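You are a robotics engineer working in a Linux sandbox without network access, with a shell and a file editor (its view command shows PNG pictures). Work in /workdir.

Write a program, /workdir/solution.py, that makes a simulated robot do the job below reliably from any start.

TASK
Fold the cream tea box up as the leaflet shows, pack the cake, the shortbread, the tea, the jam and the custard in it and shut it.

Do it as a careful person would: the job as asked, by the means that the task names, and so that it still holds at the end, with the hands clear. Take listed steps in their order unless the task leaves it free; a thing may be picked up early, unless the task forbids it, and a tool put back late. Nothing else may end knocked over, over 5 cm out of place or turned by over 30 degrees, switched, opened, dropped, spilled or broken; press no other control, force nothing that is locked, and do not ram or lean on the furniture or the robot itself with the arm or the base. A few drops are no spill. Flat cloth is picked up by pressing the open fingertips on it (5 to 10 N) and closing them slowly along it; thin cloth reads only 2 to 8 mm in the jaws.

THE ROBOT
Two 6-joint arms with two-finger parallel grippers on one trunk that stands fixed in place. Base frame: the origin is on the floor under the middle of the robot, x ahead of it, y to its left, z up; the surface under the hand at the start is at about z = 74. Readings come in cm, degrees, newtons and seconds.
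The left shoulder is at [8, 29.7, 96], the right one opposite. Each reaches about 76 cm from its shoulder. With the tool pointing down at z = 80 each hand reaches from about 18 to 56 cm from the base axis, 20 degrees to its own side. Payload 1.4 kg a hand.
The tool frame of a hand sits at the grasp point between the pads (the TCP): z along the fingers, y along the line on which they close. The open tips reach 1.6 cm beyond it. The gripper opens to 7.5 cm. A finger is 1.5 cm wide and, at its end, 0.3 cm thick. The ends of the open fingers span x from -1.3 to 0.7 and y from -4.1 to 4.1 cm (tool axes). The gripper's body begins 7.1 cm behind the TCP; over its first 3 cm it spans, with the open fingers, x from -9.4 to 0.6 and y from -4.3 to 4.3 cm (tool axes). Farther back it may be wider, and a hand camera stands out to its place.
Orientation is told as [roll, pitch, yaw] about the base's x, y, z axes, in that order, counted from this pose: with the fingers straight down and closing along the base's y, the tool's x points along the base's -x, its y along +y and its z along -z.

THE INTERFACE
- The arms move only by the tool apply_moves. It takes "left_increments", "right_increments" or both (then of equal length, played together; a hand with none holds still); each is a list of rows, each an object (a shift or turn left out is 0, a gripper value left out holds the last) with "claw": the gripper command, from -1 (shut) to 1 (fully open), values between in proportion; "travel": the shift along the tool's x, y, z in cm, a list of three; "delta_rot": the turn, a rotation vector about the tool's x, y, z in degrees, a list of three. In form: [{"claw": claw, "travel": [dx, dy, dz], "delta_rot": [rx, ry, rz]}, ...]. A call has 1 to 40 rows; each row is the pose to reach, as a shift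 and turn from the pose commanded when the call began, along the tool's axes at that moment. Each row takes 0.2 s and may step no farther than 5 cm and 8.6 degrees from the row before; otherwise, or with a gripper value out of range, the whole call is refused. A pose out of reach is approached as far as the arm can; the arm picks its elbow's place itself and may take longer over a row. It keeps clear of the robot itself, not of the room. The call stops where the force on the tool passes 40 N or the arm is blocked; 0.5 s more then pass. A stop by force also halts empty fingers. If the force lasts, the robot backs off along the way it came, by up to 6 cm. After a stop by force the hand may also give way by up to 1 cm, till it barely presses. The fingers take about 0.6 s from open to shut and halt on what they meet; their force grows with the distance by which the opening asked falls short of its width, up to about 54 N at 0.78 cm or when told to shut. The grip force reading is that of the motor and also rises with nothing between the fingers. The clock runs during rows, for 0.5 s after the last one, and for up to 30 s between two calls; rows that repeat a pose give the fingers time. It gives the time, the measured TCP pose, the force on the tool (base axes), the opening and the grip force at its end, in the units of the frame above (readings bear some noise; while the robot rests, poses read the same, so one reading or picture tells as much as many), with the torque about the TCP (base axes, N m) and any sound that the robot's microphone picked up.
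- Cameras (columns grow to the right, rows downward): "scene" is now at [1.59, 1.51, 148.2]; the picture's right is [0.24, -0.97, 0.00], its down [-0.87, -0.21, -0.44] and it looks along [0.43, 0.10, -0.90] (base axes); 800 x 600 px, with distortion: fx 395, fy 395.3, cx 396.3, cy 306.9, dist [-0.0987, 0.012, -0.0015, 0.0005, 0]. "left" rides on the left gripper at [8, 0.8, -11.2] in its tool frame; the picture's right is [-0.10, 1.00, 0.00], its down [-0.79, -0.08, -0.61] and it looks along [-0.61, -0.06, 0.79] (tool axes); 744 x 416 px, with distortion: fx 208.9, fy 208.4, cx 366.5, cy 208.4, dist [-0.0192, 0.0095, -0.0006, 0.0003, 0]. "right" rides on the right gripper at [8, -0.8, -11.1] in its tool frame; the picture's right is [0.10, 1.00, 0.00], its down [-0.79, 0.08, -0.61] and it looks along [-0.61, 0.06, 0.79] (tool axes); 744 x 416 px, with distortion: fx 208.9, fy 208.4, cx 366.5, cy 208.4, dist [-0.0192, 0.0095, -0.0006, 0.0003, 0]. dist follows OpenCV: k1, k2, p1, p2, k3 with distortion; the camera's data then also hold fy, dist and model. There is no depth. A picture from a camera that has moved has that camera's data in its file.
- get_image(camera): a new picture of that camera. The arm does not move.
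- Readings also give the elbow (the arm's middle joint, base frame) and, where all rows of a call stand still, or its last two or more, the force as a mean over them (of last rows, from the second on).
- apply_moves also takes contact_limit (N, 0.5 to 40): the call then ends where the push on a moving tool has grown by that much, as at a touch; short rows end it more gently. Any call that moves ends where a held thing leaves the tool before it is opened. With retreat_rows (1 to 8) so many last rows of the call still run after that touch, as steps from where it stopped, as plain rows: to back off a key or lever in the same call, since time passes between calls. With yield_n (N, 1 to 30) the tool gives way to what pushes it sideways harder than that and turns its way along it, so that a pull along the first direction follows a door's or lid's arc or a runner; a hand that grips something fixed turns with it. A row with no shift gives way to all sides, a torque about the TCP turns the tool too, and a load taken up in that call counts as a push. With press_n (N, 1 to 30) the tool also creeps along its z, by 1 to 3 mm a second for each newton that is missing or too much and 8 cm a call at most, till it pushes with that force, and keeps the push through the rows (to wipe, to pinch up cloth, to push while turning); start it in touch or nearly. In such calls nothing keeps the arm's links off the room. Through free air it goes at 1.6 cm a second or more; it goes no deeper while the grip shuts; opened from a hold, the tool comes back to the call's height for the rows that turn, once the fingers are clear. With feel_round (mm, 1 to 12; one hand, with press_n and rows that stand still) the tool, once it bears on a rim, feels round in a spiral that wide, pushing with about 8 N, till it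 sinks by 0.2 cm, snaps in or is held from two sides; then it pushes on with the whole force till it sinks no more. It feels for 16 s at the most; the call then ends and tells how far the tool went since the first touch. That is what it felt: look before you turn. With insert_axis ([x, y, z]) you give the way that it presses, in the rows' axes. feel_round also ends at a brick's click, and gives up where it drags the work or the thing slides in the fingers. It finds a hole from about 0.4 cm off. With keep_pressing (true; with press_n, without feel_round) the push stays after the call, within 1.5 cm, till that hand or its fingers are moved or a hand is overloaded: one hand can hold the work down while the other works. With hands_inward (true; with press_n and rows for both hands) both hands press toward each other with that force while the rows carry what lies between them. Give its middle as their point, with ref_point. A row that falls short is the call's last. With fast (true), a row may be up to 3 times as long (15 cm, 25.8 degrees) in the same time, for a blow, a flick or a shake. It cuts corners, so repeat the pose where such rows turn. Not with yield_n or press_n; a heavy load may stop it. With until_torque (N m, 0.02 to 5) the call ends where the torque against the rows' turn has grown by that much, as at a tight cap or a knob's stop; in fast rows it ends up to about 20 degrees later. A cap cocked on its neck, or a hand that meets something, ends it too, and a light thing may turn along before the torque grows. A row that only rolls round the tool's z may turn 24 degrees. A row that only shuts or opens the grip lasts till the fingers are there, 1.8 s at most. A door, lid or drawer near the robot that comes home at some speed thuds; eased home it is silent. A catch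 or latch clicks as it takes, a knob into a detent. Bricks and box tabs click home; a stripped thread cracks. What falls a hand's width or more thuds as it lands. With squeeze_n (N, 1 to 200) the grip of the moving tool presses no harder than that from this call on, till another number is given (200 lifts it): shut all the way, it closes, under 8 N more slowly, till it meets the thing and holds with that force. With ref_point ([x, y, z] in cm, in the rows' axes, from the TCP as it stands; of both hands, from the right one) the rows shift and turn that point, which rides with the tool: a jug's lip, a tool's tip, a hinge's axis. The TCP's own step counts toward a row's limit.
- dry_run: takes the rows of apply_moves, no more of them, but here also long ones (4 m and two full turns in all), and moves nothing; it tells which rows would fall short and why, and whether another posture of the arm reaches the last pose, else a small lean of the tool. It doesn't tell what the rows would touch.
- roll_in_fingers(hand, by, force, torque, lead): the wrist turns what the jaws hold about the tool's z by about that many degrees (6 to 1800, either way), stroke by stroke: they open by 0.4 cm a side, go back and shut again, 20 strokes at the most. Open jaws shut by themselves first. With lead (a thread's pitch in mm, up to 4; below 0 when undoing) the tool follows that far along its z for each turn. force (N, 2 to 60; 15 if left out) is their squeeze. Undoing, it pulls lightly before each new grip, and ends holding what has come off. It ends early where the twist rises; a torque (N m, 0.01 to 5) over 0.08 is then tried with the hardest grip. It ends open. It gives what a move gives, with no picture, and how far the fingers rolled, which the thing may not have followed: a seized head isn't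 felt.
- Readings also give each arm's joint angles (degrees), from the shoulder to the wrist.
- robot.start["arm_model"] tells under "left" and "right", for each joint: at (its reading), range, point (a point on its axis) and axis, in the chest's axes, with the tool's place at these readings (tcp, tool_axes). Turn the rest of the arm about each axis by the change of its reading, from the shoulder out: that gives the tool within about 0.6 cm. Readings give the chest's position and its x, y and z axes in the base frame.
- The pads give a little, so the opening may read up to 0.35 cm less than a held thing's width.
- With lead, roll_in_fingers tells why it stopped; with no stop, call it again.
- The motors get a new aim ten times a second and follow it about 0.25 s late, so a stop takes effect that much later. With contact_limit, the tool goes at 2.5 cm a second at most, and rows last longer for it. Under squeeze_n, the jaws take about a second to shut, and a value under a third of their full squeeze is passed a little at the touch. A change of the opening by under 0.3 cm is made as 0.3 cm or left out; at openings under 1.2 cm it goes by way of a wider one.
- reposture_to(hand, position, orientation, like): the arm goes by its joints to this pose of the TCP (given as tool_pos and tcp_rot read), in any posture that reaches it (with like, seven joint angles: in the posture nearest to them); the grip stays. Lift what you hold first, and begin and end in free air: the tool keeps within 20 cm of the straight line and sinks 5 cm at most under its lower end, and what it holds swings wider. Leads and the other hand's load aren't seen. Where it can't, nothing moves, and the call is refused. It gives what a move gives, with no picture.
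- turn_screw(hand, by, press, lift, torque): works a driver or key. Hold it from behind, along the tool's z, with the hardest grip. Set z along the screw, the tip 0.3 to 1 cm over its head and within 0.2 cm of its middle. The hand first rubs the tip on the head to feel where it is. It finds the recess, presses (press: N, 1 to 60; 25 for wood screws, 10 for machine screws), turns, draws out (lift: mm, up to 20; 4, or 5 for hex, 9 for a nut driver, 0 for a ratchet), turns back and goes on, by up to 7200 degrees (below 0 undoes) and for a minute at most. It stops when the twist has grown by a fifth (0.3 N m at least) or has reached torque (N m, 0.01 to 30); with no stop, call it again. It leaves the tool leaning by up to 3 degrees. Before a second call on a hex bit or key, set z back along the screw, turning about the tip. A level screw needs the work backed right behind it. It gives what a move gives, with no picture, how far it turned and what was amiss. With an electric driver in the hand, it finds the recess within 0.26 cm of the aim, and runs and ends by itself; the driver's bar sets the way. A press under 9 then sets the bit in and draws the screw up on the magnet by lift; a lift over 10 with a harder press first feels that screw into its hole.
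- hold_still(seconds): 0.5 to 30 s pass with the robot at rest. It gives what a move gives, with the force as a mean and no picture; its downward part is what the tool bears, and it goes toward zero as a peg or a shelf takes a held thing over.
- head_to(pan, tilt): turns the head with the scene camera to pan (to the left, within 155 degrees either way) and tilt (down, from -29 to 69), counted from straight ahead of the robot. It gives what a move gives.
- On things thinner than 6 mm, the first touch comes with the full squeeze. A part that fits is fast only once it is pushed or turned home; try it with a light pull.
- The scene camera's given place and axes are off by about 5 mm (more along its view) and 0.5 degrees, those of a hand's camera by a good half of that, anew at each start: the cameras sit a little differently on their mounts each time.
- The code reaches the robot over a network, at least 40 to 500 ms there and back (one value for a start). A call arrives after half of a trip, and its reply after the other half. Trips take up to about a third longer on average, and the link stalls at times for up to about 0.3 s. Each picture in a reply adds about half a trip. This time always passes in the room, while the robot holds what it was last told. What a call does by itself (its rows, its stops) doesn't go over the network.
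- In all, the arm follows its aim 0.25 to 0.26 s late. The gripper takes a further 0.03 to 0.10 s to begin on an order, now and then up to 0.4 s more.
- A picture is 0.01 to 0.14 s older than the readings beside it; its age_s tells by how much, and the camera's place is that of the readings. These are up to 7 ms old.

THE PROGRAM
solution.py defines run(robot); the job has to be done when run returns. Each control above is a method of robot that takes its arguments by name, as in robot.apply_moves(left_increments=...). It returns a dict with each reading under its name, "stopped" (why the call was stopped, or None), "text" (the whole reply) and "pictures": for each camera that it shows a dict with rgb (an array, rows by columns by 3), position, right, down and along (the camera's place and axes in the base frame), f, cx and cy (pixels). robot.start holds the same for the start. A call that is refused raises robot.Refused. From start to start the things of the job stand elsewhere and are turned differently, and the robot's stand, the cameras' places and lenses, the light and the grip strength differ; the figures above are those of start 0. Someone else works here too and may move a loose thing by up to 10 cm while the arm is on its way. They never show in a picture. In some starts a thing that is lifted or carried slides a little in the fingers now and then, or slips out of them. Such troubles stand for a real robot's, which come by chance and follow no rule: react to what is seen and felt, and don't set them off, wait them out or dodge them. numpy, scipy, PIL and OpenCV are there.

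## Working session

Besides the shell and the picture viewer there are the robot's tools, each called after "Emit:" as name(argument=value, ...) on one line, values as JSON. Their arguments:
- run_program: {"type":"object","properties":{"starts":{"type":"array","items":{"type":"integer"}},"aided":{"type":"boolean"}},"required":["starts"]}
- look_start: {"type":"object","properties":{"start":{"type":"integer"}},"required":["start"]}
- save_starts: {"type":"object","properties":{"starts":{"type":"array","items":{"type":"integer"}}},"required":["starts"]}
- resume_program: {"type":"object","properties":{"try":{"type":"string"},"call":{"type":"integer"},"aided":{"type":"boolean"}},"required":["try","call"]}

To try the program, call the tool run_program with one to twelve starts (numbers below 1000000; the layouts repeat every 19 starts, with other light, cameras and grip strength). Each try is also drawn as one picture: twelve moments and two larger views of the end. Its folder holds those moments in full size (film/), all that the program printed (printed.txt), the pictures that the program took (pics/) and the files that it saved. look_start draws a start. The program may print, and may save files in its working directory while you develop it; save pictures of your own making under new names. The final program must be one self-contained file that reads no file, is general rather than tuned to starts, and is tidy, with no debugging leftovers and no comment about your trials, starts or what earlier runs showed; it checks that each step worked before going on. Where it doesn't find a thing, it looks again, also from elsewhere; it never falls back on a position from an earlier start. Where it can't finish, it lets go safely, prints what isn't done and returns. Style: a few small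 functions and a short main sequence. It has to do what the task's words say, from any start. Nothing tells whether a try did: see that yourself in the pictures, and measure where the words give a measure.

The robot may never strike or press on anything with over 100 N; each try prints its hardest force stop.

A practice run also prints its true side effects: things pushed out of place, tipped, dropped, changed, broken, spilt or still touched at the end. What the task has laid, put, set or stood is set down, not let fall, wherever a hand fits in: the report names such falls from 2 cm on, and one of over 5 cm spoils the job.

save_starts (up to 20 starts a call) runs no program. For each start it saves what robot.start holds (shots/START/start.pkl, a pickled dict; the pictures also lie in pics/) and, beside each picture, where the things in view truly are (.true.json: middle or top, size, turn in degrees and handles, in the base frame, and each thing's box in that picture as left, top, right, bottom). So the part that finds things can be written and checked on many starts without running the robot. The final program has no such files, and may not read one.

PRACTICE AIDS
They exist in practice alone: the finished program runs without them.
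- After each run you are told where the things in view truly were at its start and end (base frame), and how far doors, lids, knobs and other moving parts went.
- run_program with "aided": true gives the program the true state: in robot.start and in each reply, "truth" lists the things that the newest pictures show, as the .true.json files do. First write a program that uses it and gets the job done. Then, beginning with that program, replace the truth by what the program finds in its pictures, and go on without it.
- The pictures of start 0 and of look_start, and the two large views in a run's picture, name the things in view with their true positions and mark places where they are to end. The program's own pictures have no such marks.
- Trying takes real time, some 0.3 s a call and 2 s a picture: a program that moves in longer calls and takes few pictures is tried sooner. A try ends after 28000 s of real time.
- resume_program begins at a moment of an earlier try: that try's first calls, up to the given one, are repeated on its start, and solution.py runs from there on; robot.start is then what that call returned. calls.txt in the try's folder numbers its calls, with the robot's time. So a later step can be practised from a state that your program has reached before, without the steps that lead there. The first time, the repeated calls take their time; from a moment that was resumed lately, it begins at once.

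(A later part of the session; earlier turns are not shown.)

```bash
cd /workdir; cat src/d_prep.py
```

```text
# ---------------------------------------------------------------- looking and getting ready

PARK = {'left': Way(np.array([25, 45, 98]), frame(DOWN, -X_AXIS)),
        'right': Way(np.array([22, -48, 98]), frame(DOWN, -X_AXIS))}
FINGERS_GIVE = 0.45
CLOSE_IN, FARTHER_OUT = 36.5, 39
FOLDING_Y, PACKING_Y = -11, -1


def park(rig, *hands):
    for hand in hands:
        rig.go(hand, PARK[hand.side]._replace(opening=hand.opening), 18)


def leaning(hand, point, camera=None, opening=0):
    """A waypoint with the fingers as nearly upright as the arm's reach allows, and the camera toward a given side."""
    return hand.leaned(Way(point, frame(DOWN, -hand.outward(point) if camera is None else camera), opening))


def let_go(rig):
    """Opens any pinch and lifts both hands off the work. A hand that is held up tries again after the other."""
    hands = list(rig.hands)
    for hand in itertools.islice(hands, 5):
        try:
            hand.opening = float(hand.reading('opening'))
            way = hand.aimed()._replace(opening=min(hand.opening + 1.5, OPEN))
            rig.move(hand, [way, hand.raised(way, 12)], 1.5, squeeze_n=200)
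        except (Stopped, rig.robot.Refused) as why:
            print(f'The {hand.side} hand was held up on its way out: {why}')
            hand.restart()
            hands.append(hand)


def attempt(rig, task, act):
    """What an action returns. If it is stopped, the hands let go."""
    try:
        return act()
    except Stopped as why:
        print(f'Stopped while trying to {task}: {why}')
        let_go(rig)


def persist(rig, task, act, check, tries=5):
    """Acts until a check finds the task done."""
    for _ in range(tries):
        attempt(rig, task, act)
        if attempt(rig, task, check):
            return
    raise GiveUp(f'could not {task}')


def find_box(rig, names=(), guesses=()):
    """Seeks the box all over the table with the head camera, turning the head if need be."""
    belief = rig.belief
    park(rig, *rig.hands)
    for pan, tilt in ((3, 62), (-15, 62), (3, 50), (20, 62)):
        rig.note(rig.robot.head_to(pan=pan, tilt=tilt))
        camera = rig.picture('scene')
        pose, match = find_blank(camera, belief.x[Belief.ANGLES])
        if match > 0.3:
            belief.relocate(pose)
            if belief.bears_out([camera], names, guesses):
                return
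    raise GiveUp('could not find the box')


def look(rig, hand, names=(), guesses=()):
    """Measures the box anew with the head's and a hand's camera. The named creases may have moved far."""
    belief = rig.belief
    belief.loosen(Belief.POSE, [0.5, 0.5, 0.025])
    belief.loosen(Belief.ANGLES, np.where(np.abs(belief.x[Belief.ANGLES]) > 0.1, 0.05, 0.01))
    if not belief.bears_out([rig.picture('scene'), rig.picture(hand.side)], names, guesses):
        find_box(rig, names, guesses)


def calibrate(rig, hand, views):
    """Learns an arm's errors from pictures of the flat blank. A view is an offset from the box and a heading."""
    for *offset, heading in views:
        point = rig.spot(0, 0) + offset
        rig.go(hand, leaning(hand, point, spin(Z_AXIS, heading) @ -hand.outward(point), OPEN), offset[2])
        camera = rig.picture(hand.side)
        rig.belief.fit([camera])
        rig.belief.fit_fingertips(camera)


def press(rig, hand, way, newtons, height=9):
    """Sets the fingertips on the card and leaves them pressing."""
    rig.reach(hand, way.shifted(1.2 * Z_AXIS), height)
    rig.move(hand, [way] + [way.pressing(newtons * k) for k in (0.25, 0.5, 0.75, 1)], 1, 2)


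def rolled(rig, point, roll):
    """A waypoint for shut fingers, with the hand rolled about the box's X by so many degrees."""
    x = rig.belief.box()[1][:, 0]
    return Way(point, spin(x, roll) @ frame(DOWN, -x))


def hold(rig, hand, x, y, roll, newtons=20):
    """Pins the card to the table, unless the hand is doing that there already."""
    point = rig.spot(x, y, CARD)
    if not hand.torque.any() or np.linalg.norm((hand.where() - point)[:2]) > 1:
        other, side = (rig.right, -1) if hand is rig.left else (rig.left, 1)
        if side * (other.where() - point) @ rig.belief.box()[1][:, 1] < 19:
            rig.go(other, leaning(other, rig.spot(0, y + 24 * side, 12), -X_AXIS, other.opening), 12)
        press(rig, hand, rolled(rig, point, roll), newtons)


def feel(rig, hand, x, y):
    """Learns how high the fingertips truly are by touching the flat blank."""
    press(rig, hand, leaning(hand, rig.spot(x, y, CARD)), 10, 5)
    rig.belief.fit_touch(hand.side, TABLE + CARD - 0.12)
    rig.rise(hand, 5)


def drag_box(rig, goal, lead):
    """Slides the card to a place with both hands, the left one at Y = lead, and squares it up on the way."""
    def tips():
        return np.array([complex(*hand.where()[:2]) for hand in rig.hands])

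    for hand, y, roll in zip(rig.hands, (lead, lead - 21), (-20, 20)):
        hold(rig, hand, np.clip(35 - rig.spot(0, y)[0], -5, 5), y, roll, 16)
    centre, yaw, goal = complex(*rig.belief.x[:2]), rig.belief.x[2], complex(*goal)
    grips = (tips() - centre) * np.exp(-1j * yaw)
    for _ in range(9):
        now, plans = centre + grips * np.exp(1j * yaw), {}
        distance = np.abs(goal + grips - now).max()
        if distance < 0.5:
            break
        share = min(1, 5 / distance)
        steps = centre + share * (goal - centre) + grips * np.exp(1j * yaw * (1 - share)) - now
        headings = steps / np.maximum(np.abs(steps), 0.5)
        for hand, step, heading, roll in zip(rig.hands, steps, headings, (-20, 20)):
            loaded = hand.aimed()._replace(force=np.array([7 * heading.real, 7 * heading.imag, -16]))
            way = rolled(rig, loaded.point + [step.real, step.imag, 0], roll)._replace(force=loaded.force)
            plans[hand] = hand.rows([loaded]) + hand.rows([way], abs(step) / 5.5 + 0.001)
        rig.play(plans)
        reached = tips() - FINGERS_GIVE * headings
        yaw = np.angle(np.diff(reached) / np.diff(grips))[0]
        centre = (reached - grips * np.exp(1j * yaw)).mean()
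        rig.belief.x[Belief.POSE] = centre.real, centre.imag, yaw
    rig.belief.loosen(Belief.POSE, [0.7, 0.7, 0.04])
    rig.play({hand: hand.rows([hand.aimed()._replace(point=hand.where()).pressing(10)]) for hand in rig.hands})
    for hand in rig.hands:
        rig.rise(hand, 9)


def slide_box(rig, goal, lead):
    """Brings the box to a place, square to the robot."""
    def there():
        return (np.abs(rig.belief.x[Belief.POSE] - [*goal, 0]) < [0.8, 1.5, 0.055]).all()

    def check():
        park(rig, rig.left)
        look(rig, rig.right)
        return there()

    if not there():
        persist(rig, 'slide the box into place', lambda: drag_box(rig, goal, lead), check, 8)


# ---------------------------------------------------------------- moving treats

GRASP_HEIGHT = 0.5
CLEAR_OF_BOX, UPRIGHT_REACH = 18.5, 46
HAND_POINTS = np.vstack([part + k * (np.roll(part, shift, 0) - part)
                         for part in hand_shape(OPEN) for shift in (1, 2, 4) for k in (0, 0.33, 0.67)])


def seek(rig, treat, camera=None):
    """Finds a treat with the head camera, else with the left hand's from above several places."""
    hand = rig.left
    if camera is None:
        park(rig, hand)
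    pose = find_treat(camera or rig.picture('scene'), treat)
    for place in ((30, 28), (44, 28), (44, 12), (30, 12), (36, -2)):
        if pose is None:
            rig.go(hand, leaning(hand, np.r_[place, TABLE + 18], None, OPEN), 18)
            pose = find_treat(rig.picture(hand.side), treat)
    if pose is None:
        raise GiveUp(f'could not find the {treat.name}')
    rig.treats[treat] = pose


def room_for(rig, way, treat):
    """How far the open hand at a waypoint stays from the table and from the other treats."""
    points = HAND_POINTS @ way.axes.T + way.tcp() - TABLE * Z_AXIS
    room = [points[HAND_POINTS[:, 2] < 0, 2].min() - 0.5]
    for other, pose in rig.treats.items():
        if other != treat:
            local = (points - [*pose[:2], 0]) @ turn(Z_AXIS * pose[2])
            room.append(np.linalg.norm(np.maximum(np.abs(local) - np.multiply(other.size, [0.5, 0.5, 1]), 0), axis=1).min())
    return min(room)


def nudge(rig, hand, treat):
    """Pushes a far treat's end, so that it turns lengthwise to the arm."""
    pose = rig.treats[treat]
    middle = np.r_[pose[:2], TABLE + 0.9]
    out = hand.outward(middle)
    along, across = (axis * np.sign(axis @ out) for axis in turn(Z_AXIS * pose[2]).T[:2])
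    end = middle + along * (treat.size[0] / 2 - 1.2) - across * treat.size[1] / 2
    way = leaning(hand, end + 2.5 * across, np.cross(Z_AXIS, out))
    rig.reach(hand, way.shifted(3 * Z_AXIS - 4.5 * across))
    rig.trace(hand, [way.shifted(-k * across) for k in (4.5, 3, 1.5, 0, 2)], 1)


def grasp(rig, hand, treat):
    """The most upright and least crowded waypoint at which the open fingers straddle a treat."""
    pose, choices = rig.treats[treat], []
    point = np.r_[pose[:2], TABLE + GRASP_HEIGHT]
    out = hand.outward(point)
    for heading in range(0, 360, 15 if treat.is_round() else 180):
        along, across = (turn(Z_AXIS * pose[2]) @ spin(Z_AXIS, heading)).T[:2]
        if along @ out > -0.35:
            for pitch, roll in itertools.product(np.radians(range(0, 52, 3)), np.radians(range(0, 21, 3))):
                fingers = DOWN + np.tan(pitch) * along + np.tan(roll) * across * np.sign(across @ out)
                way = Way(point + 0.8 * (pitch + 2 * roll) * Z_AXIS, frame(fingers, -along), OPEN)
                crowding = max(0, 1.5 - room_for(rig, way, treat))
                choices.append((pitch + 2.5 * roll + crowding - 0.1 * along @ out, way))
    for _, way in sorted(choices, key=lambda choice: choice[0]):
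        if hand.solve(way.shifted(1.5 * out)) is not None:
            return way
    nudge(rig, hand, treat)
    raise Stopped(f'the {treat.name} had to be turned first')


def holds(hand, treat):
    return abs(hand.reading('opening') - treat.size[1]) < 0.7


def pick(rig, hand, treat):
    """Looks at a treat from just above and closes on it. Returns the waypoint that it hangs from."""
    for _ in range(4):
        expected = rig.treats[treat]
        rig.reach(hand, grasp(rig, hand, treat).shifted(3.8 * Z_AXIS), 8)
        seen = find_treat(rig.picture(hand.side), treat)
        if seen is None:
            seek(rig, treat)
            continue
        rig.treats[treat] = seen
        if np.linalg.norm((seen - expected)[:2]) < 2.5:
            way = grasp(rig, hand, treat)
            rig.reach(hand, way.shifted(3.5 * Z_AXIS), 0)
            rig.trace(hand, [way.shifted(k * Z_AXIS) for k in (1.5, 0)], 1)
            hand.opening = 0
            rig.move(hand, [way._replace(opening=0)], rest=8, squeeze_n=3.5)
            along = unit(way.axes[:, 0] * [1, 1, 0])
            offset = along * (along @ (way.point - hand.where())) - (hand.where()[2] - TABLE) * Z_AXIS
            return way._replace(opening=0, on=TIP + way.axes.T @ offset)
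    raise Stopped(f'the {treat.name} is not where it was seen')


def put(rig, hand, treat, way, height):
    """Carries a treat over at a height and sets it down. False if it got away before that."""
    for step in (lambda: rig.rise(hand, height), lambda: rig.reach(hand, way.shifted((height - 1) * Z_AXIS), height),
                 lambda: rig.trace(hand, [way.shifted(k * Z_AXIS) for k in (2.5, 0.8, -0.1)], 1)):
        step()
        if not holds(hand, treat):
            return False
    hand.opening = float(hand.reading('opening'))
    way = way._replace(opening=hand.opening + 0.9)
    rig.move(hand, [way], rest=3)
    rig.move(hand, [way.shifted(3 * Z_AXIS), hand.raised(way, height)], 1.5, squeeze_n=200)
    return True


def table_room(camera):
    """For each cell of a 1 cm grid, how far it lies inside the table's edge."""
    wood = table_map(camera, likeness(camera, *WOOD_COLOUR), 1, 0) > 0.5
    wood = cv2.morphologyEx(wood.astype(np.uint8), cv2.MORPH_OPEN, np.ones((3, 3)))
    table = max(cv2.findContours(wood, cv2.RETR_EXTERNAL, cv2.CHAIN_APPROX_SIMPLE)[0], key=cv2.contourArea)
    return cv2.distanceTransform(cv2.fillConvexPoly(0 * wood, cv2.convexHull(table), 1), cv2.DIST_L2, 5)


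def is_handy(rig, places, margin=0):
    """Whether treats at these places are clear of the work on the box, and in reach of the upright left hand."""
    reach = np.linalg.norm(places - rig.left.chain.points[0, :2], axis=-1)
    return (places[..., 1] > CLEAR_OF_BOX + margin) & (reach < UPRIGHT_REACH - margin)


def set_aside(rig, treat, room):
    """Moves a treat to a handy place on the table, well apart from the others. A leaning hand needs a far one."""
    hand = rig.left
    way = pick(rig, hand, treat)
    places = table_grid(1, 0)
    places = places[(room > 4.5) & (places[..., 0] > 27) & is_handy(rig, places[..., :2], 1.5)]
    others = np.array([pose[:2] for other, pose in rig.treats.items() if other != treat])
    apart = np.linalg.norm(places[:, None, :2] - others, axis=2).min(1)
    merit = 20 * np.minimum(apart, 9) + places[:, 0] * np.sign(way.axes[2, 2] + 0.95) - np.abs(places[:, 1] - 30)
    for place in places[np.argsort(-merit)]:
        swing = frame(DOWN, -hand.outward(place)) @ frame(DOWN, way.axes[:, 0]).T
        goal = way._replace(point=place, axes=swing @ way.axes)
        if all(hand.solve(goal.shifted(k * Z_AXIS)) is not None for k in (0, 5)):
            return put(rig, hand, treat, goal, 4.5)
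    put(rig, hand, treat, way._replace(point=np.r_[rig.treats[treat][:2], TABLE]), 4.5)


def clear_the_way(rig):
    """Finds the treats, and sets aside those that are in the way of the work or too far off to be packed."""
    park(rig, rig.left)
    camera = rig.picture('scene')
    for treat in TREATS:
        seek(rig, treat, camera)
    room, shoulder = table_room(camera), rig.left.chain.points[0, :2]
    for treat in sorted(TREATS, key=lambda treat: np.linalg.norm(rig.treats[treat][:2] - shoulder)):
        if not is_handy(rig, rig.treats[treat][:2]):
            persist(rig, f'set the {treat.name} aside', lambda: set_aside(rig, treat, room),
                    lambda: seek(rig, treat) or is_handy(rig, rig.treats[treat][:2]))


def get_ready(rig):
    """Finds the blank, learns the arms' errors, makes room and slides the blank to where both hands reach it."""
    find_box(rig)
    calibrate(rig, rig.right, [(0, -6, 12, 0), (0, -10, 6, 60), (0, -12, 6, -60), (0, 0, 5, 0)])
    park(rig, rig.right)
    calibrate(rig, rig.left, [(0, 18, 12, 0), (-2, 16, 6, 60), (0, 14, 6, -50)])
    clear_the_way(rig)
    slide_box(rig, (CLOSE_IN, FOLDING_Y), 11)
    calibrate(rig, rig.right, [(6, -4, 4, 0), (-3, 4, 4, 70), (2, -14, 5, 70), (-3, -22, 5, -70)])
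    for x, y in ((0, -20), (0, -3)):
        feel(rig, rig.right, x, y)
    park(rig, rig.right)
    calibrate(rig, rig.left, [(5, 12, 5, -70), (-4, 8, 5, 70), (-4, 4, 4, 0)])
    feel(rig, rig.left, 0, 11)
    look(rig, rig.left)
```

```bash
cd /workdir; cat src/b_see.py
```

```text
# ---------------------------------------------------------------- cameras

class Camera:
    """A picture with its camera's lens and place."""

    def __init__(self, picture):
        self.rgb = picture['rgb']
        self.smooth = cv2.GaussianBlur(self.rgb.astype(np.float32), (0, 0), 0.6) + 4
        self.lens = np.array([[picture['f'], 0, picture['cx']], [0, picture['fy'], picture['cy']], [0, 0, 1]])
        self.dist = np.array(picture['dist'], float)
        self.eye = np.array(picture['position'], float)
        self.rot = Rotation.from_matrix(np.c_[picture['right'], picture['down'], picture['along']]).as_matrix()

    def project(self, points):
        """Pixels of points; those far outside the view get -1000."""
        local = (points - self.eye) @ self.rot
        x, y = (local[..., k] / np.maximum(local[..., 2], 0.01) for k in (0, 1))
        (k1, k2, p1, p2, _), r2 = self.dist, x * x + y * y
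        gain = 1 + k1 * r2 + k2 * r2 * r2
        uv = np.stack([x * gain + 2 * p1 * x * y + p2 * (r2 + 2 * x * x),
                       y * gain + 2 * p2 * x * y + p1 * (r2 + 2 * y * y)], -1)
        uv = uv * np.diag(self.lens)[:2] + self.lens[:2, 2]
        return np.where((r2 < 1.5 * (self.lens[0, 2] ** 2 + self.lens[1, 2] ** 2) / self.lens[0, 0] ** 2)[..., None],
                        uv, -1000)

    def rays(self, uv):
        flat = cv2.undistortPoints(np.asarray(uv, float).reshape(-1, 1, 2), self.lens, self.dist)[:, 0]
        return unit(np.c_[flat, np.ones(len(flat))]) @ self.rot.T

    def sample(self, image, uv, outside=0):
        uv = uv.astype(np.float32)
        return cv2.remap(image, uv[..., 0], uv[..., 1], cv2.INTER_LINEAR, borderValue=(outside,) * 3)

    def outline(self, corners):
        """The convex hull in the picture of the part of a convex body that is in view."""
        middle = corners.mean(0)
        points = np.vstack([corners + (other - corners) * k for other in (middle, corners[::-1]) for k in (0, .25, .5)])
        uv = self.project(points)
        uv = uv[uv[:, 0] > -999]
        return cv2.convexHull(np.int32(uv)) if len(uv) > 2 else None


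def window_mean(values, low, high):
    """Along axis 1, for each index, the mean of the values from low to high after it."""
    sums = np.cumsum(values, 1)
    index = np.arange(values.shape[1])
    last = values.shape[1] - 1
    return (sums[:, np.clip(index + high, 0, last)] - sums[:, np.clip(index + low - 1, 0, last)]) / (high - low + 1)


class Edges:
    """The box's edges as one camera should see them, and where they are found in its picture."""
    OUTLINE, FOLD, LINE, CUT = range(4)
    WORTH = np.array([1, 0.25, 0.4, 1])

    def __init__(self, camera, placed, panels):
        self.camera = camera
        rots, shifts = placed[:2]
        rot = rots[BLANK.panel]
        points = np.einsum('nij,nj->ni', rot, BLANK.point) + shifts[BLANK.panel]
        tangent, normal = np.einsum('nij,nj->ni', rot, BLANK.tangent), rot[:, :, 2]
        sight, distance = unit(points - camera.eye), np.linalg.norm(points - camera.eye, axis=1)
        across = unit(np.cross(sight, tangent))
        aside = across * (3 * distance / camera.lens[0, 0] + 0.1)[:, None]
        (left, left_far), (right, right_far), (_, far) = (
            BLANK.cast(rots, shifts, camera.eye, unit(points + k * aside - camera.eye)) for k in (-1, 1, 0))
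        flip = (right == BLANK.panel) & (left != BLANK.panel) | (left < 0)
        across[flip] *= -1
        inside, outside = np.where(flip, right, left), np.where(flip, left, right)
        bend = np.abs((rots[inside, :, 2] * rots[outside, :, 2]).sum(1))
        facing = -(sight * normal).sum(1)
        cut = (np.einsum('nij,nj->ni', rot, BLANK.cut_face) * sight).sum(1) < -0.35
        self.kind = np.select([BLANK.is_line, outside < 0, cut], [self.LINE, self.OUTLINE, self.CUT], self.FOLD)
        apart = (bend < 0.85) | (np.maximum(left_far, right_far) > distance + 1.5)
        good = np.choose(self.kind, [inside >= 0, apart, (outside >= 0) & (bend > 0.97) & (facing > 0.3), apart])
        good &= (far > distance - 0.5) & (np.minimum(left_far, right_far) > distance - 2.5)
        face = np.choose(self.kind, [np.sign((across * normal).sum(1)), np.sign(facing), np.sign(facing), 0])
        points = points + normal * face[:, None] * CARD / 2
        uv = camera.project(points)
        along = camera.project(points + 0.01 * tangent) - uv
        good &= (camera.sample(camera.free, uv[None])[0] > 0.99) & (np.linalg.norm(along, axis=1) > 0.01)
        good &= panels[BLANK.panel]
        self.kind, self.panel, self.points, self.uv = self.kind[good], BLANK.panel[good], points[good], uv[good]
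        self.along = along[good] * 100
        self.normal = unit(self.along[:, ::-1] * [1, -1])
        slopes = np.stack([((camera.project(self.points + 0.01 * axis) - self.uv) * self.normal).sum(1) * 100
                           for axis in np.eye(3)], 1)
        sign = np.sign((slopes * across[good]).sum(1))[:, None]
        self.normal, self.slopes = self.normal * sign, slopes * sign
        self.scale = np.linalg.norm(np.cross(self.slopes, normal[good]), axis=1)
        self.apart = (self.uv - self.uv[:, None]) @ [1, 1j] / (self.normal @ [1, 1j])[:, None]

    def scores(self, reach):
        """Offsets across each edge in pixels, and how well the picture shows that edge there."""
        offsets = np.arange(-reach - 7, reach + 7.1, 0.5)
        uv = self.uv[:, None] + offsets[None, :, None] * self.normal[:, None]
        colour = sum(self.camera.sample(self.camera.smooth, uv + k * self.along[:, None], 1)
                     for k in (-0.2, 0, 0.2)) / 3
        free = self.camera.sample(self.camera.free, uv)
        light, tint = colour[..., 2], np.log(colour[..., 0] / colour[..., 2])
        before, after = window_mean(light, -4, -1), window_mean(light, 1, 4)
        step = (before - after) / np.maximum(window_mean(light, -8, 8), 5)
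        wood = window_mean(tint, 2, 6) - window_mean(tint, -6, -2)
        outline = step * np.clip(wood / 0.2, 0.15, 1) / 0.25
        valleys = []
        for half in (2, 4):
            core = np.maximum(window_mean(light, -half // 2, half // 2), 5)
            sides = np.stack([window_mean(light, -3 * half, -2 * half), window_mean(light, 2 * half, 3 * half)])
            valleys.append((0.7 * sides.min(0) + 0.3 * sides.max(0)) / core - 1)
        line = np.where(self.scale[:, None] > 9, valleys[1], valleys[0])
        brown = window_mean(tint, -2, 2) - np.maximum(window_mean(tint, -12, -8), window_mean(tint, 8, 12))
        cut = line * np.clip(brown / 0.1, 0, 1) / 0.15
        score = np.choose(self.kind[:, None], [outline, np.abs(step) / 0.08, line / 0.03, np.maximum(cut, np.abs(step) / 0.2)])
        score[window_mean(free, -6, 6) < 0.99] = 0
        return offsets[14:-14], score[:, 14:-14]

    def search(self, reach):
        """For each edge its offset in pixels and the trust in that. Inner edges keep away from the outline."""
        offsets, score = self.scores(int(reach.max()) + 1)
        peak = (score >= np.roll(score, 1, 1)) & (score >= np.roll(score, -1, 1))
        rival = (np.abs(self.apart.imag) < 0.5 * np.linalg.norm(self.along, axis=1)[:, None]) & (self.kind == self.OUTLINE)
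        halfway = 0.5 * self.apart.real * rival * (self.kind != self.OUTLINE)[:, None]
        low, high = (np.minimum(reach, np.where(k * halfway > 0.5, k * halfway, 99).min(1)) for k in (-1, 1))
        peak &= (-low[:, None] <= offsets) & (offsets <= high[:, None])
        merit = peak * np.minimum(score, 3 + 0.05 * score) * np.exp(-(offsets / reach[:, None]) ** 2)
        rows, best = np.arange(len(score)), np.clip(merit.argmax(1), 1, len(offsets) - 2)
        low, mid, high = (score[rows, best + k] for k in (-1, 0, 1))
        found = offsets[best] + 0.25 * np.clip((high - low) / np.maximum(2 * mid - low - high, 1e-6), -1, 1)
        trust = np.clip(mid - 0.6, 0, 1) * peak[rows, best] * self.WORTH[self.kind]
        return found, trust * ((self.WORTH[self.kind] == 1) | (reach < 12))


# ---------------------------------------------------------------- what is known of the scene

ALL_PANELS = np.ones(len(BLANK.NAMES), bool)
WOOD_COLOUR = (-0.1, -0.18, -1), (0.12, 0.25, 1)
MISS, WOOD = 0.4, 1


class Belief:
    """A Kalman filter over the box's place, its creases, the cameras' mounts and the joints' errors."""
    POSE, ANGLES, HEAD = slice(0, 3), slice(3, 17), slice(17, 23)
    MOUNT = {'left': slice(23, 29), 'right': slice(29, 35)}
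    OFFSET = {'left': slice(35, 41), 'right': slice(41, 47)}
    PLAY = {'left': slice(47, 53), 'right': slice(53, 59)}
    PLAY_SPREAD = np.radians([0.15, 0.15, 0.2, 0.4, 0.4, 0.4])

    def __init__(self, start):
        self.chains = {side: Chain(start, side) for side in ('left', 'right')}
        self.x = np.zeros(59)
        spread = np.r_[20, 20, 1, [0.003] * 14, 0.5, 0.5, 0.8, [0.009] * 3, [0.3, 0.3, 0.5, .005, .005, .005] * 2,
                       np.radians([1.2, 1.2, 1.5, 2.5, 2.5, 2] * 2), self.PLAY_SPREAD, self.PLAY_SPREAD]
        self.cov = np.diag(spread ** 2)
        self.readings, self.joints = start, {}
        self.note(start)

    def note(self, reply):
        """Takes in new readings. What was known of a joint's play fades as that joint turns."""
        self.readings = reply
        for side in self.chains:
            q = np.radians(reply[side + '_joint angles'])[Chain.JOINTS]
            keep = np.exp(-np.linalg.norm(q - self.joints.get(side, q)) / 0.6)
            part, self.joints[side] = self.PLAY[side], q
            self.x[part] *= keep
            self.cov[part] *= keep
            self.cov[:, part] *= keep
            self.cov[part, part] += np.diag(self.PLAY_SPREAD ** 2 * (1 - keep ** 2))

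    def loosen(self, index, spread):
        index = np.arange(len(self.x))[index]
        self.cov[index, index] += np.square(spread)

    def relocate(self, pose):
        self.x[self.POSE], self.cov[self.POSE], self.cov[:, self.POSE] = pose, 0, 0
        self.loosen(self.POSE, [1.2, 1.2, 0.04])

    def joint_error(self, side):
        return self.x[self.OFFSET[side]] + self.x[self.PLAY[side]]

    def arm(self, side):
        return self.chains[side].forward(self.joints[side] + self.joint_error(side))

    def placed(self):
        return BLANK.place(self.x[self.POSE], self.x[self.ANGLES])

    def box(self):
        """The box frame's origin and axes."""
        return np.array([self.x[0], self.x[1], TABLE]), turn(Z_AXIS * self.x[2])

    def angle(self, name):
        return np.degrees(self.x[2 + BLANK.NAMES.index(name)])

    def expect(self, name, degrees, spread):
        k = 2 + BLANK.NAMES.index(name)
        self.x[k], self.cov[k], self.cov[:, k] = np.radians(degrees), 0, 0
        self.cov[k, k] = np.radians(spread) ** 2

    def view(self, name, picture):
        """The camera of a picture, put where it is believed to be, with a mask of what the arms leave free."""
        camera = Camera(picture)
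        camera.name, camera.told = name, (camera.eye, camera.rot)
        if name != 'scene':
            tcp, tool = np.array(self.readings[name + '_tool_pos']), tool_axes(self.readings[name + '_tcp_rot'])
            camera.told = tool.T @ (camera.eye - tcp), tool.T @ camera.rot
        self.seat(camera)
        covered = np.zeros(camera.rgb.shape[:2], np.uint8)
        for side in self.chains:
            tcp, tool, joints, _ = self.arm(side)
            parts = [part @ tool.T + tcp for part in hand_shape(self.readings[side + '_opening'])]
            if side == name:
                parts.pop()
            else:
                ball = 4.6 * unit(block(*[(-1, 1)] * 3))
                ball = np.vstack([ball, 4.6 * np.eye(3), -4.6 * np.eye(3)]) * 1.2
                parts += [np.vstack([joints[a] + ball, joints[b] + ball]) for a, b in ((1, 2), (2, 3), (3, 4), (4, 5))]
            for hull in map(camera.outline, parts):
                if hull is not None:
                    cv2.fillConvexPoly(covered, hull, 1)
        camera.free = 1 - cv2.dilate(covered, np.ones((5, 5), np.uint8)).astype(np.float32)
        return camera

    def seat(self, camera):
        eye, rot = camera.told
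        mount = self.x[self.HEAD if camera.name == 'scene' else self.MOUNT[camera.name]]
        camera.eye, camera.rot = eye + rot @ mount[:3], rot @ turn(mount[3:])
        if camera.name != 'scene':
            tcp, tool = self.arm(camera.name)[:2]
            camera.eye, camera.rot = tcp + tool @ camera.eye, tool @ camera.rot

    def camera_jacobian(self, camera, points, slopes):
        """How fixed points' places in the picture (along the slopes) change with the state."""
        jac = np.zeros((len(points), len(self.x)))
        mount = self.HEAD if camera.name == 'scene' else self.MOUNT[camera.name]
        jac[:, mount] = -np.c_[slopes @ camera.rot, np.cross(points - camera.eye, slopes) @ camera.rot]
        if camera.name != 'scene':
            _, _, joints, axes = self.arm(camera.name)
            about = -(np.cross(points[:, None] - joints, slopes[:, None]) * axes).sum(2)
            jac[:, self.OFFSET[camera.name]] = jac[:, self.PLAY[camera.name]] = about
        return jac

    def edge_jacobian(self, edges, placed):
        jac = self.camera_jacobian(edges.camera, edges.points, edges.slopes)
        about = (np.cross(edges.points[:, None] - placed[2], edges.slopes[:, None]) * placed[3]).sum(2)
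        jac[:, :2], jac[:, 2:17] = edges.slopes[:, :2], about * BLANK.moved_by[edges.panel]
        return jac

    def fit(self, cameras, panels=ALL_PANELS):
        """Fits the state to pictures of some panels. Returns the share of their outline that was found."""
        prior, information, cov = self.x.copy(), np.linalg.inv(self.cov), self.cov
        for shrink in (1, 0.8, 0.5, 0.3, 0.15, 0.07, 0):
            placed, rows = self.placed(), []
            for camera in cameras:
                self.seat(camera)
                edges = Edges(camera, placed, panels)
                if len(edges.kind):
                    jac = self.edge_jacobian(edges, placed)
                    reach = 3 + shrink * np.minimum(2.5 * np.sqrt(((jac @ self.cov) * jac).sum(1)), 40)
                    rows.append((jac, reach, *edges.search(reach), edges.kind))
            if not rows:
                return 0
            jac, reach, found, trust, kind = (np.concatenate(part) for part in zip(*rows))
            step = np.zeros(len(prior))
            for width in (2, 1, 0.5, 0.3, 0.2, 0.2):
                weight = trust / (1 + ((found - jac @ step) / (width * reach + 0.3)) ** 2) ** 2 / 1.2 ** 2
                cov = np.linalg.inv(information + jac.T @ (jac * weight[:, None]))
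                step = cov @ (jac.T @ (weight * found) - information @ (self.x - prior))
            self.x += step
        self.cov = (cov + cov.T) / 2
        for camera in cameras:
            self.seat(camera)
        hit = (trust > 0.3) & (np.abs(found - jac @ step) < 1.5)
        return hit[kind == Edges.OUTLINE].mean() if (kind == Edges.OUTLINE).any() else 0

    def agreement(self, camera, wood):
        """How far a picture bears out the box's edges, less the card that is expected on rays which meet bare wood."""
        placed = self.placed()
        edges, covered = Edges(camera, placed, ALL_PANELS), BLANK.cast(*placed[:2], camera.eye, wood)[0] >= 0
        if not len(edges.kind):
            return 0
        scale = np.linalg.norm(edges.slopes, axis=1)
        reach, apart = 1.5 + 0.3 * scale, edges.apart
        crowd = ((np.abs(apart.real) < reach[:, None]) * np.maximum(1 - np.abs(apart.imag) / scale[:, None], 0)).sum(1)
        found, trust = edges.search(reach)
        return ((trust * np.exp(-(found / reach) ** 2) - MISS * Edges.WORTH[edges.kind]) / crowd).sum() - WOOD * covered.sum()

    def bare_wood(self, camera):
        """Rays, about 1 cm apart, on which a picture shows the table round the box."""
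        points = self.box()[0] + block(np.arange(-22., 28), np.arange(-40., 26), [0])
        uv, rays = camera.project(points)[None], unit(points - camera.eye)
        tint = np.log(camera.smooth[..., 0] / camera.smooth[..., 2])
        tint, free = (camera.sample(cv2.erode(image, np.ones((5, 5))), uv)[0] for image in (tint, camera.free))
        card = (free > 0.99) & (BLANK.cast(*self.placed()[:2], camera.eye, rays)[0] >= 0)
        return rays[(free > 0.99) & (tint > (np.percentile(tint[card], 35) + 0.45 if card.any() else np.inf))]

    def scan(self, cameras, names, guesses):
        """Fits the state to pictures, given only that some creases' angles are near one of many guesses."""
        if not names:
            return self.fit(cameras)
        creases = [BLANK.NAMES.index(name) for name in names]
        moved, cov = BLANK.moved_by[:, creases].any(1), self.cov.copy()
        self.fit(cameras, ~moved)
        self.cov, merits, views = cov, [], [(camera, self.bare_wood(camera)) for camera in cameras]
        for guess in guesses:
            self.x[np.add(creases, 2)] = np.radians(guess)
            merits.append(sum(self.agreement(*view) for view in views))
        self.merits = merits
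        for name, degrees in zip(names, np.atleast_1d(guesses[np.argmax(merits)])):
            self.expect(name, degrees, 3)
        return self.fit(cameras)

    def bears_out(self, cameras, names, guesses):
        """Fits the state to pictures, the head's first, seeking the box anew if it fits badly. False if that fails too."""
        before = self.x.copy(), self.cov.copy()
        fits = [(0.35, *before)]
        for anew in (False, True):
            self.x, self.cov = (part.copy() for part in before)
            if anew:
                self.seat(cameras[0])
                self.relocate(find_blank(cameras[0], self.x[self.ANGLES])[0])
            fits.append((self.scan(cameras, names, guesses) - 0.05 * anew, self.x, self.cov))
            if fits[-1][0] > 0.75:
                break
        self.share, self.x, self.cov = max(fits, key=lambda fit: fit[0])
        return self.share > 0.35

    def measure(self, jac, miss, noise):
        """Takes in a measurement that is off its forecast by `miss`, unless that is past belief."""
        trust = np.linalg.inv(jac @ self.cov @ jac.T + noise ** 2 * np.eye(len(miss)))
        if miss @ trust @ miss < 12:
            gain = self.cov @ jac.T @ trust
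            self.x += gain @ miss
            self.cov = self.cov - gain @ jac @ self.cov

    def fit_fingertips(self, camera):
        """Fits a hand camera's mount to where it sees its own open fingertips against the card."""
        tcp, tool = self.arm(camera.name)[:2]
        for sign in (1, -1):
            self.seat(camera)
            point = tcp + tool @ (FINGERTIP_MARK * [1, sign, 1])
            uv = camera.project(point)
            seen = fingertip_pixel(camera, uv)
            if seen is None:
                continue
            slopes = np.stack([camera.project(point + 0.01 * axis) - uv for axis in np.eye(3)], 1) * 100
            jac = self.camera_jacobian(camera, np.array([point, point]), slopes)
            jac[:, self.OFFSET[camera.name]] = jac[:, self.PLAY[camera.name]] = 0
            self.measure(jac, seen - uv, 0.8)

    def fit_touch(self, side, height):
        """Takes in that the shut fingertips are at a height."""
        tcp, tool, joints, axes = self.arm(side)
        tip, jac = tcp + tool @ TIP, np.zeros((1, len(self.x)))
        jac[0, self.OFFSET[side]] = jac[0, self.PLAY[side]] = np.cross(axes, tip - joints)[:, 2]
        self.measure(jac, np.array([height - tip[2]]), 0.12)


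FINGERTIP_MARK = np.array([0.45, 3.93, 1.35])


def fingertip_pixel(camera, near):
    """The middle of the last 20 square pixels of a dark fingertip, if it stands against an even, light ground."""
    u, v = np.round(near).astype(int)
    patch = camera.smooth[v - 18:v + 19, u - 20:u + 21, 1]
    dark, ground = np.percentile(patch, 3), np.median(patch[:20])
    if np.percentile(patch[:6], 5) < max(2 * dark, 0.8 * ground):
        return None
    cover = np.clip(((ground - patch) / (ground - dark) - 0.3) / 0.4, 0, 1)
    blobs = cv2.connectedComponents((cover > 0).astype(np.uint8))[1]
    cover *= blobs == blobs[-1, patch[-1].argmin()]
    area = cover.sum(1)
    cover *= np.clip((20 - np.cumsum(area) + area) / np.maximum(area, 1e-6), 0, 1)[:, None]
    rows, columns = np.mgrid[v - 18:v + 19, u - 20:u + 21]
    return np.array([(cover * columns).sum(), (cover * rows).sum()]) / cover.sum()


def table_grid(cell, height):
    """Points over the table: rows run along the base's x from 0, columns along its y from -70."""
    x, y = np.mgrid[0:90:cell, -70:70:cell]
    return np.stack([x, y, np.full(x.shape, TABLE + height)], -1)


def table_map(camera, image, cell, height=CARD):
    """A picture redrawn from above."""
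    return camera.sample(image, camera.project(table_grid(cell, height)))


def find_blank(camera, angles):
    """The place and turn of the blank, folded to some angles, and how well it matches there (up to 1)."""
    cell = 0.5
    colour, free = table_map(camera, camera.smooth, cell) + 1, table_map(camera, camera.free, cell)
    tint, light = np.log(colour[..., 0] / colour[..., 2]), np.log(colour[..., 2])
    brown = np.percentile(tint[free > 0.5], 88)
    dark = np.median(light[(tint > brown - 0.15) & (free > 0.5)])
    wood, card = tint > brown - 0.3, (tint < brown - 0.4) & (light > dark + 0.6)
    evidence = np.pad((card * 1.0 - wood) * free, 72).astype(np.float32)
    offsets, best = np.arange(-72, 73) * cell, (0, None)
    rays = unit(block(offsets + 37, offsets - 10, [TABLE + CARD]) - camera.eye)
    for degrees in range(-180, 180, 4):
        placed = BLANK.place((37, -10, np.radians(degrees)), angles)
        shape = (BLANK.cast(*placed[:2], camera.eye, rays)[0] >= 0).astype(np.uint8).reshape(145, 145)
        rim, core = (op(shape, np.ones((7, 7), np.uint8)) for op in (cv2.dilate, cv2.erode))
        pattern = (2.0 * shape - rim - 0.8 * core).astype(np.float32)
        match = cv2.matchTemplate(evidence, pattern, cv2.TM_CCORR) / np.abs(pattern).sum()
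        row, column = np.unravel_index(match.argmax(), match.shape)
        if match.max() > best[0]:
            best = match.max(), np.array([row * cell, column * cell - 70, np.radians(degrees)])
    return best[::-1]


# ---------------------------------------------------------------- the treats

class Treat(NamedTuple):
    """A treat's size, its place in the box, and the bounds of its colour as `against_wood` tells it."""
    name: str
    size: tuple
    berth: tuple
    low: tuple
    high: tuple

    def is_round(self):
        return self.size[0] == self.size[1]

    def rim(self):
        """Points round the footprint and their outward normals, as complex numbers."""
        if self.is_round():
            normals = np.exp(2j * np.pi * np.arange(28) / 28)
            return normals * self.size[0] / 2, normals
        normals, shares = np.repeat([1, 1j, -1, -1j], 7), np.tile(np.linspace(-0.8, 0.8, 7), 4)
        square = normals * (1 + 1j * shares) / 2
        return square.real * self.size[0] + 1j * square.imag * self.size[1], normals


TREATS = [Treat('cake', (7.0, 4.0, 2.4), (3.6, -3.3), (0.05, -0.22, -2), (2, 2, 0.6)),
          Treat('shortbread', (6.6, 3.6, 2.0), (-4.3, -3.3), (-0.45, 0.2, -0.7), (0.03, 4, 3)),
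          Treat('tea', (4.2, 5.0, 1.8), (-6.2, 2.7), (-4, -0.6, -1.5), (-0.58, 2, 3)),
          Treat('jam', (3.8, 3.8, 2.0), (-1.05, 2.7), (-0.06, -4, -3), (3, -0.33, 1)),
          Treat('custard', (4.6, 4.6, 2.4), (4.3, 2.7), (-0.55, -0.8, -0.35), (-0.1, -0.15, 3))]


def against_wood(camera):
    """Each pixel's log(red / green), log(green / blue) and log(green), less those of the table's wood."""
    red, green, blue = np.moveaxis(np.log(camera.smooth), -1, 0)
    colour, tint = np.stack([red - green, green - blue, green], -1), red - blue
    brown = np.percentile(tint[camera.free > 0.5], 88)
    return colour - np.median(colour[(np.abs(tint - brown) < 0.15) & (camera.free > 0.5)], 0)


def likeness(camera, low, high):
    """For each pixel, from 0 to 1, whether its colour lies within bounds."""
    colour = against_wood(camera)
    return np.clip(np.minimum(colour - low, high - colour).min(-1) / 0.06 + 0.5, 0, 1).astype(np.float32)


def outline_match(camera, image, treat, poses, width):
    """For each pose, how much more of a treat's colour lies just inside its outline than just outside."""
    points, normals = (part * np.exp(1j * poses[:, 2:]) for part in treat.rim())
    points = points + poses[:, :1] + 1j * poses[:, 1:2]
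    height = TABLE + treat.size[2] * (((points - complex(*camera.eye[:2])) / normals).real > 0)
    inside, outside = (camera.project(np.stack([p.real, p.imag, height], -1))
                       for p in (points - width * normals, points + width * normals))
    seen = camera.sample(camera.free, inside) * camera.sample(camera.free, outside)
    return ((camera.sample(image, inside) - camera.sample(image, outside)) * seen).mean(1)


def fit_treat(camera, image, treat, place):
    """How well a treat matches near a place (up to 1), and its place and turn there."""
    pose, steps = np.r_[place, np.pi / 2], np.linspace(-1, 1, 11)
    for reach, swing in ((2.4, 1.5), (0.6, 0.25), (0.2, 0.08)):
        poses = pose + block(steps * reach, steps * reach, [0] if treat.is_round() else steps * swing)
        pose = poses[sum(outline_match(camera, image, treat, poses, width) for width in (0.15, 0.5, 0.8)).argmax()]
    return outline_match(camera, image, treat, pose[None], 0.7)[0], pose


def find_treat(camera, treat):
    """A treat's place and turn, or None if the picture doesn't show it clearly."""
    cell, image = 0.5, likeness(camera, treat.low, treat.high)
    plan, places = table_map(camera, image * camera.free, cell, treat.size[2]), table_grid(cell, 0)[..., :2]
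    plan = cv2.morphologyEx(plan, cv2.MORPH_CLOSE, np.ones((3, 3)))
    inner, middle, outer = (cv2.blur(plan, (k, k)) * k * k for k in (7, 17, 23))
    blobs, fits = inner / 49 - (outer - middle) / 120 - (places[..., 0] < 14), []
    for _ in range(3):
        place = places[np.unravel_index(blobs.argmax(), blobs.shape)]
        fits.append(fit_treat(camera, image, treat, place))
        blobs[np.linalg.norm(places - place, axis=-1) < 4] = -9
    match, pose = max(fits, key=lambda fit: fit[0])
    return pose if match > 0.62 else None
```

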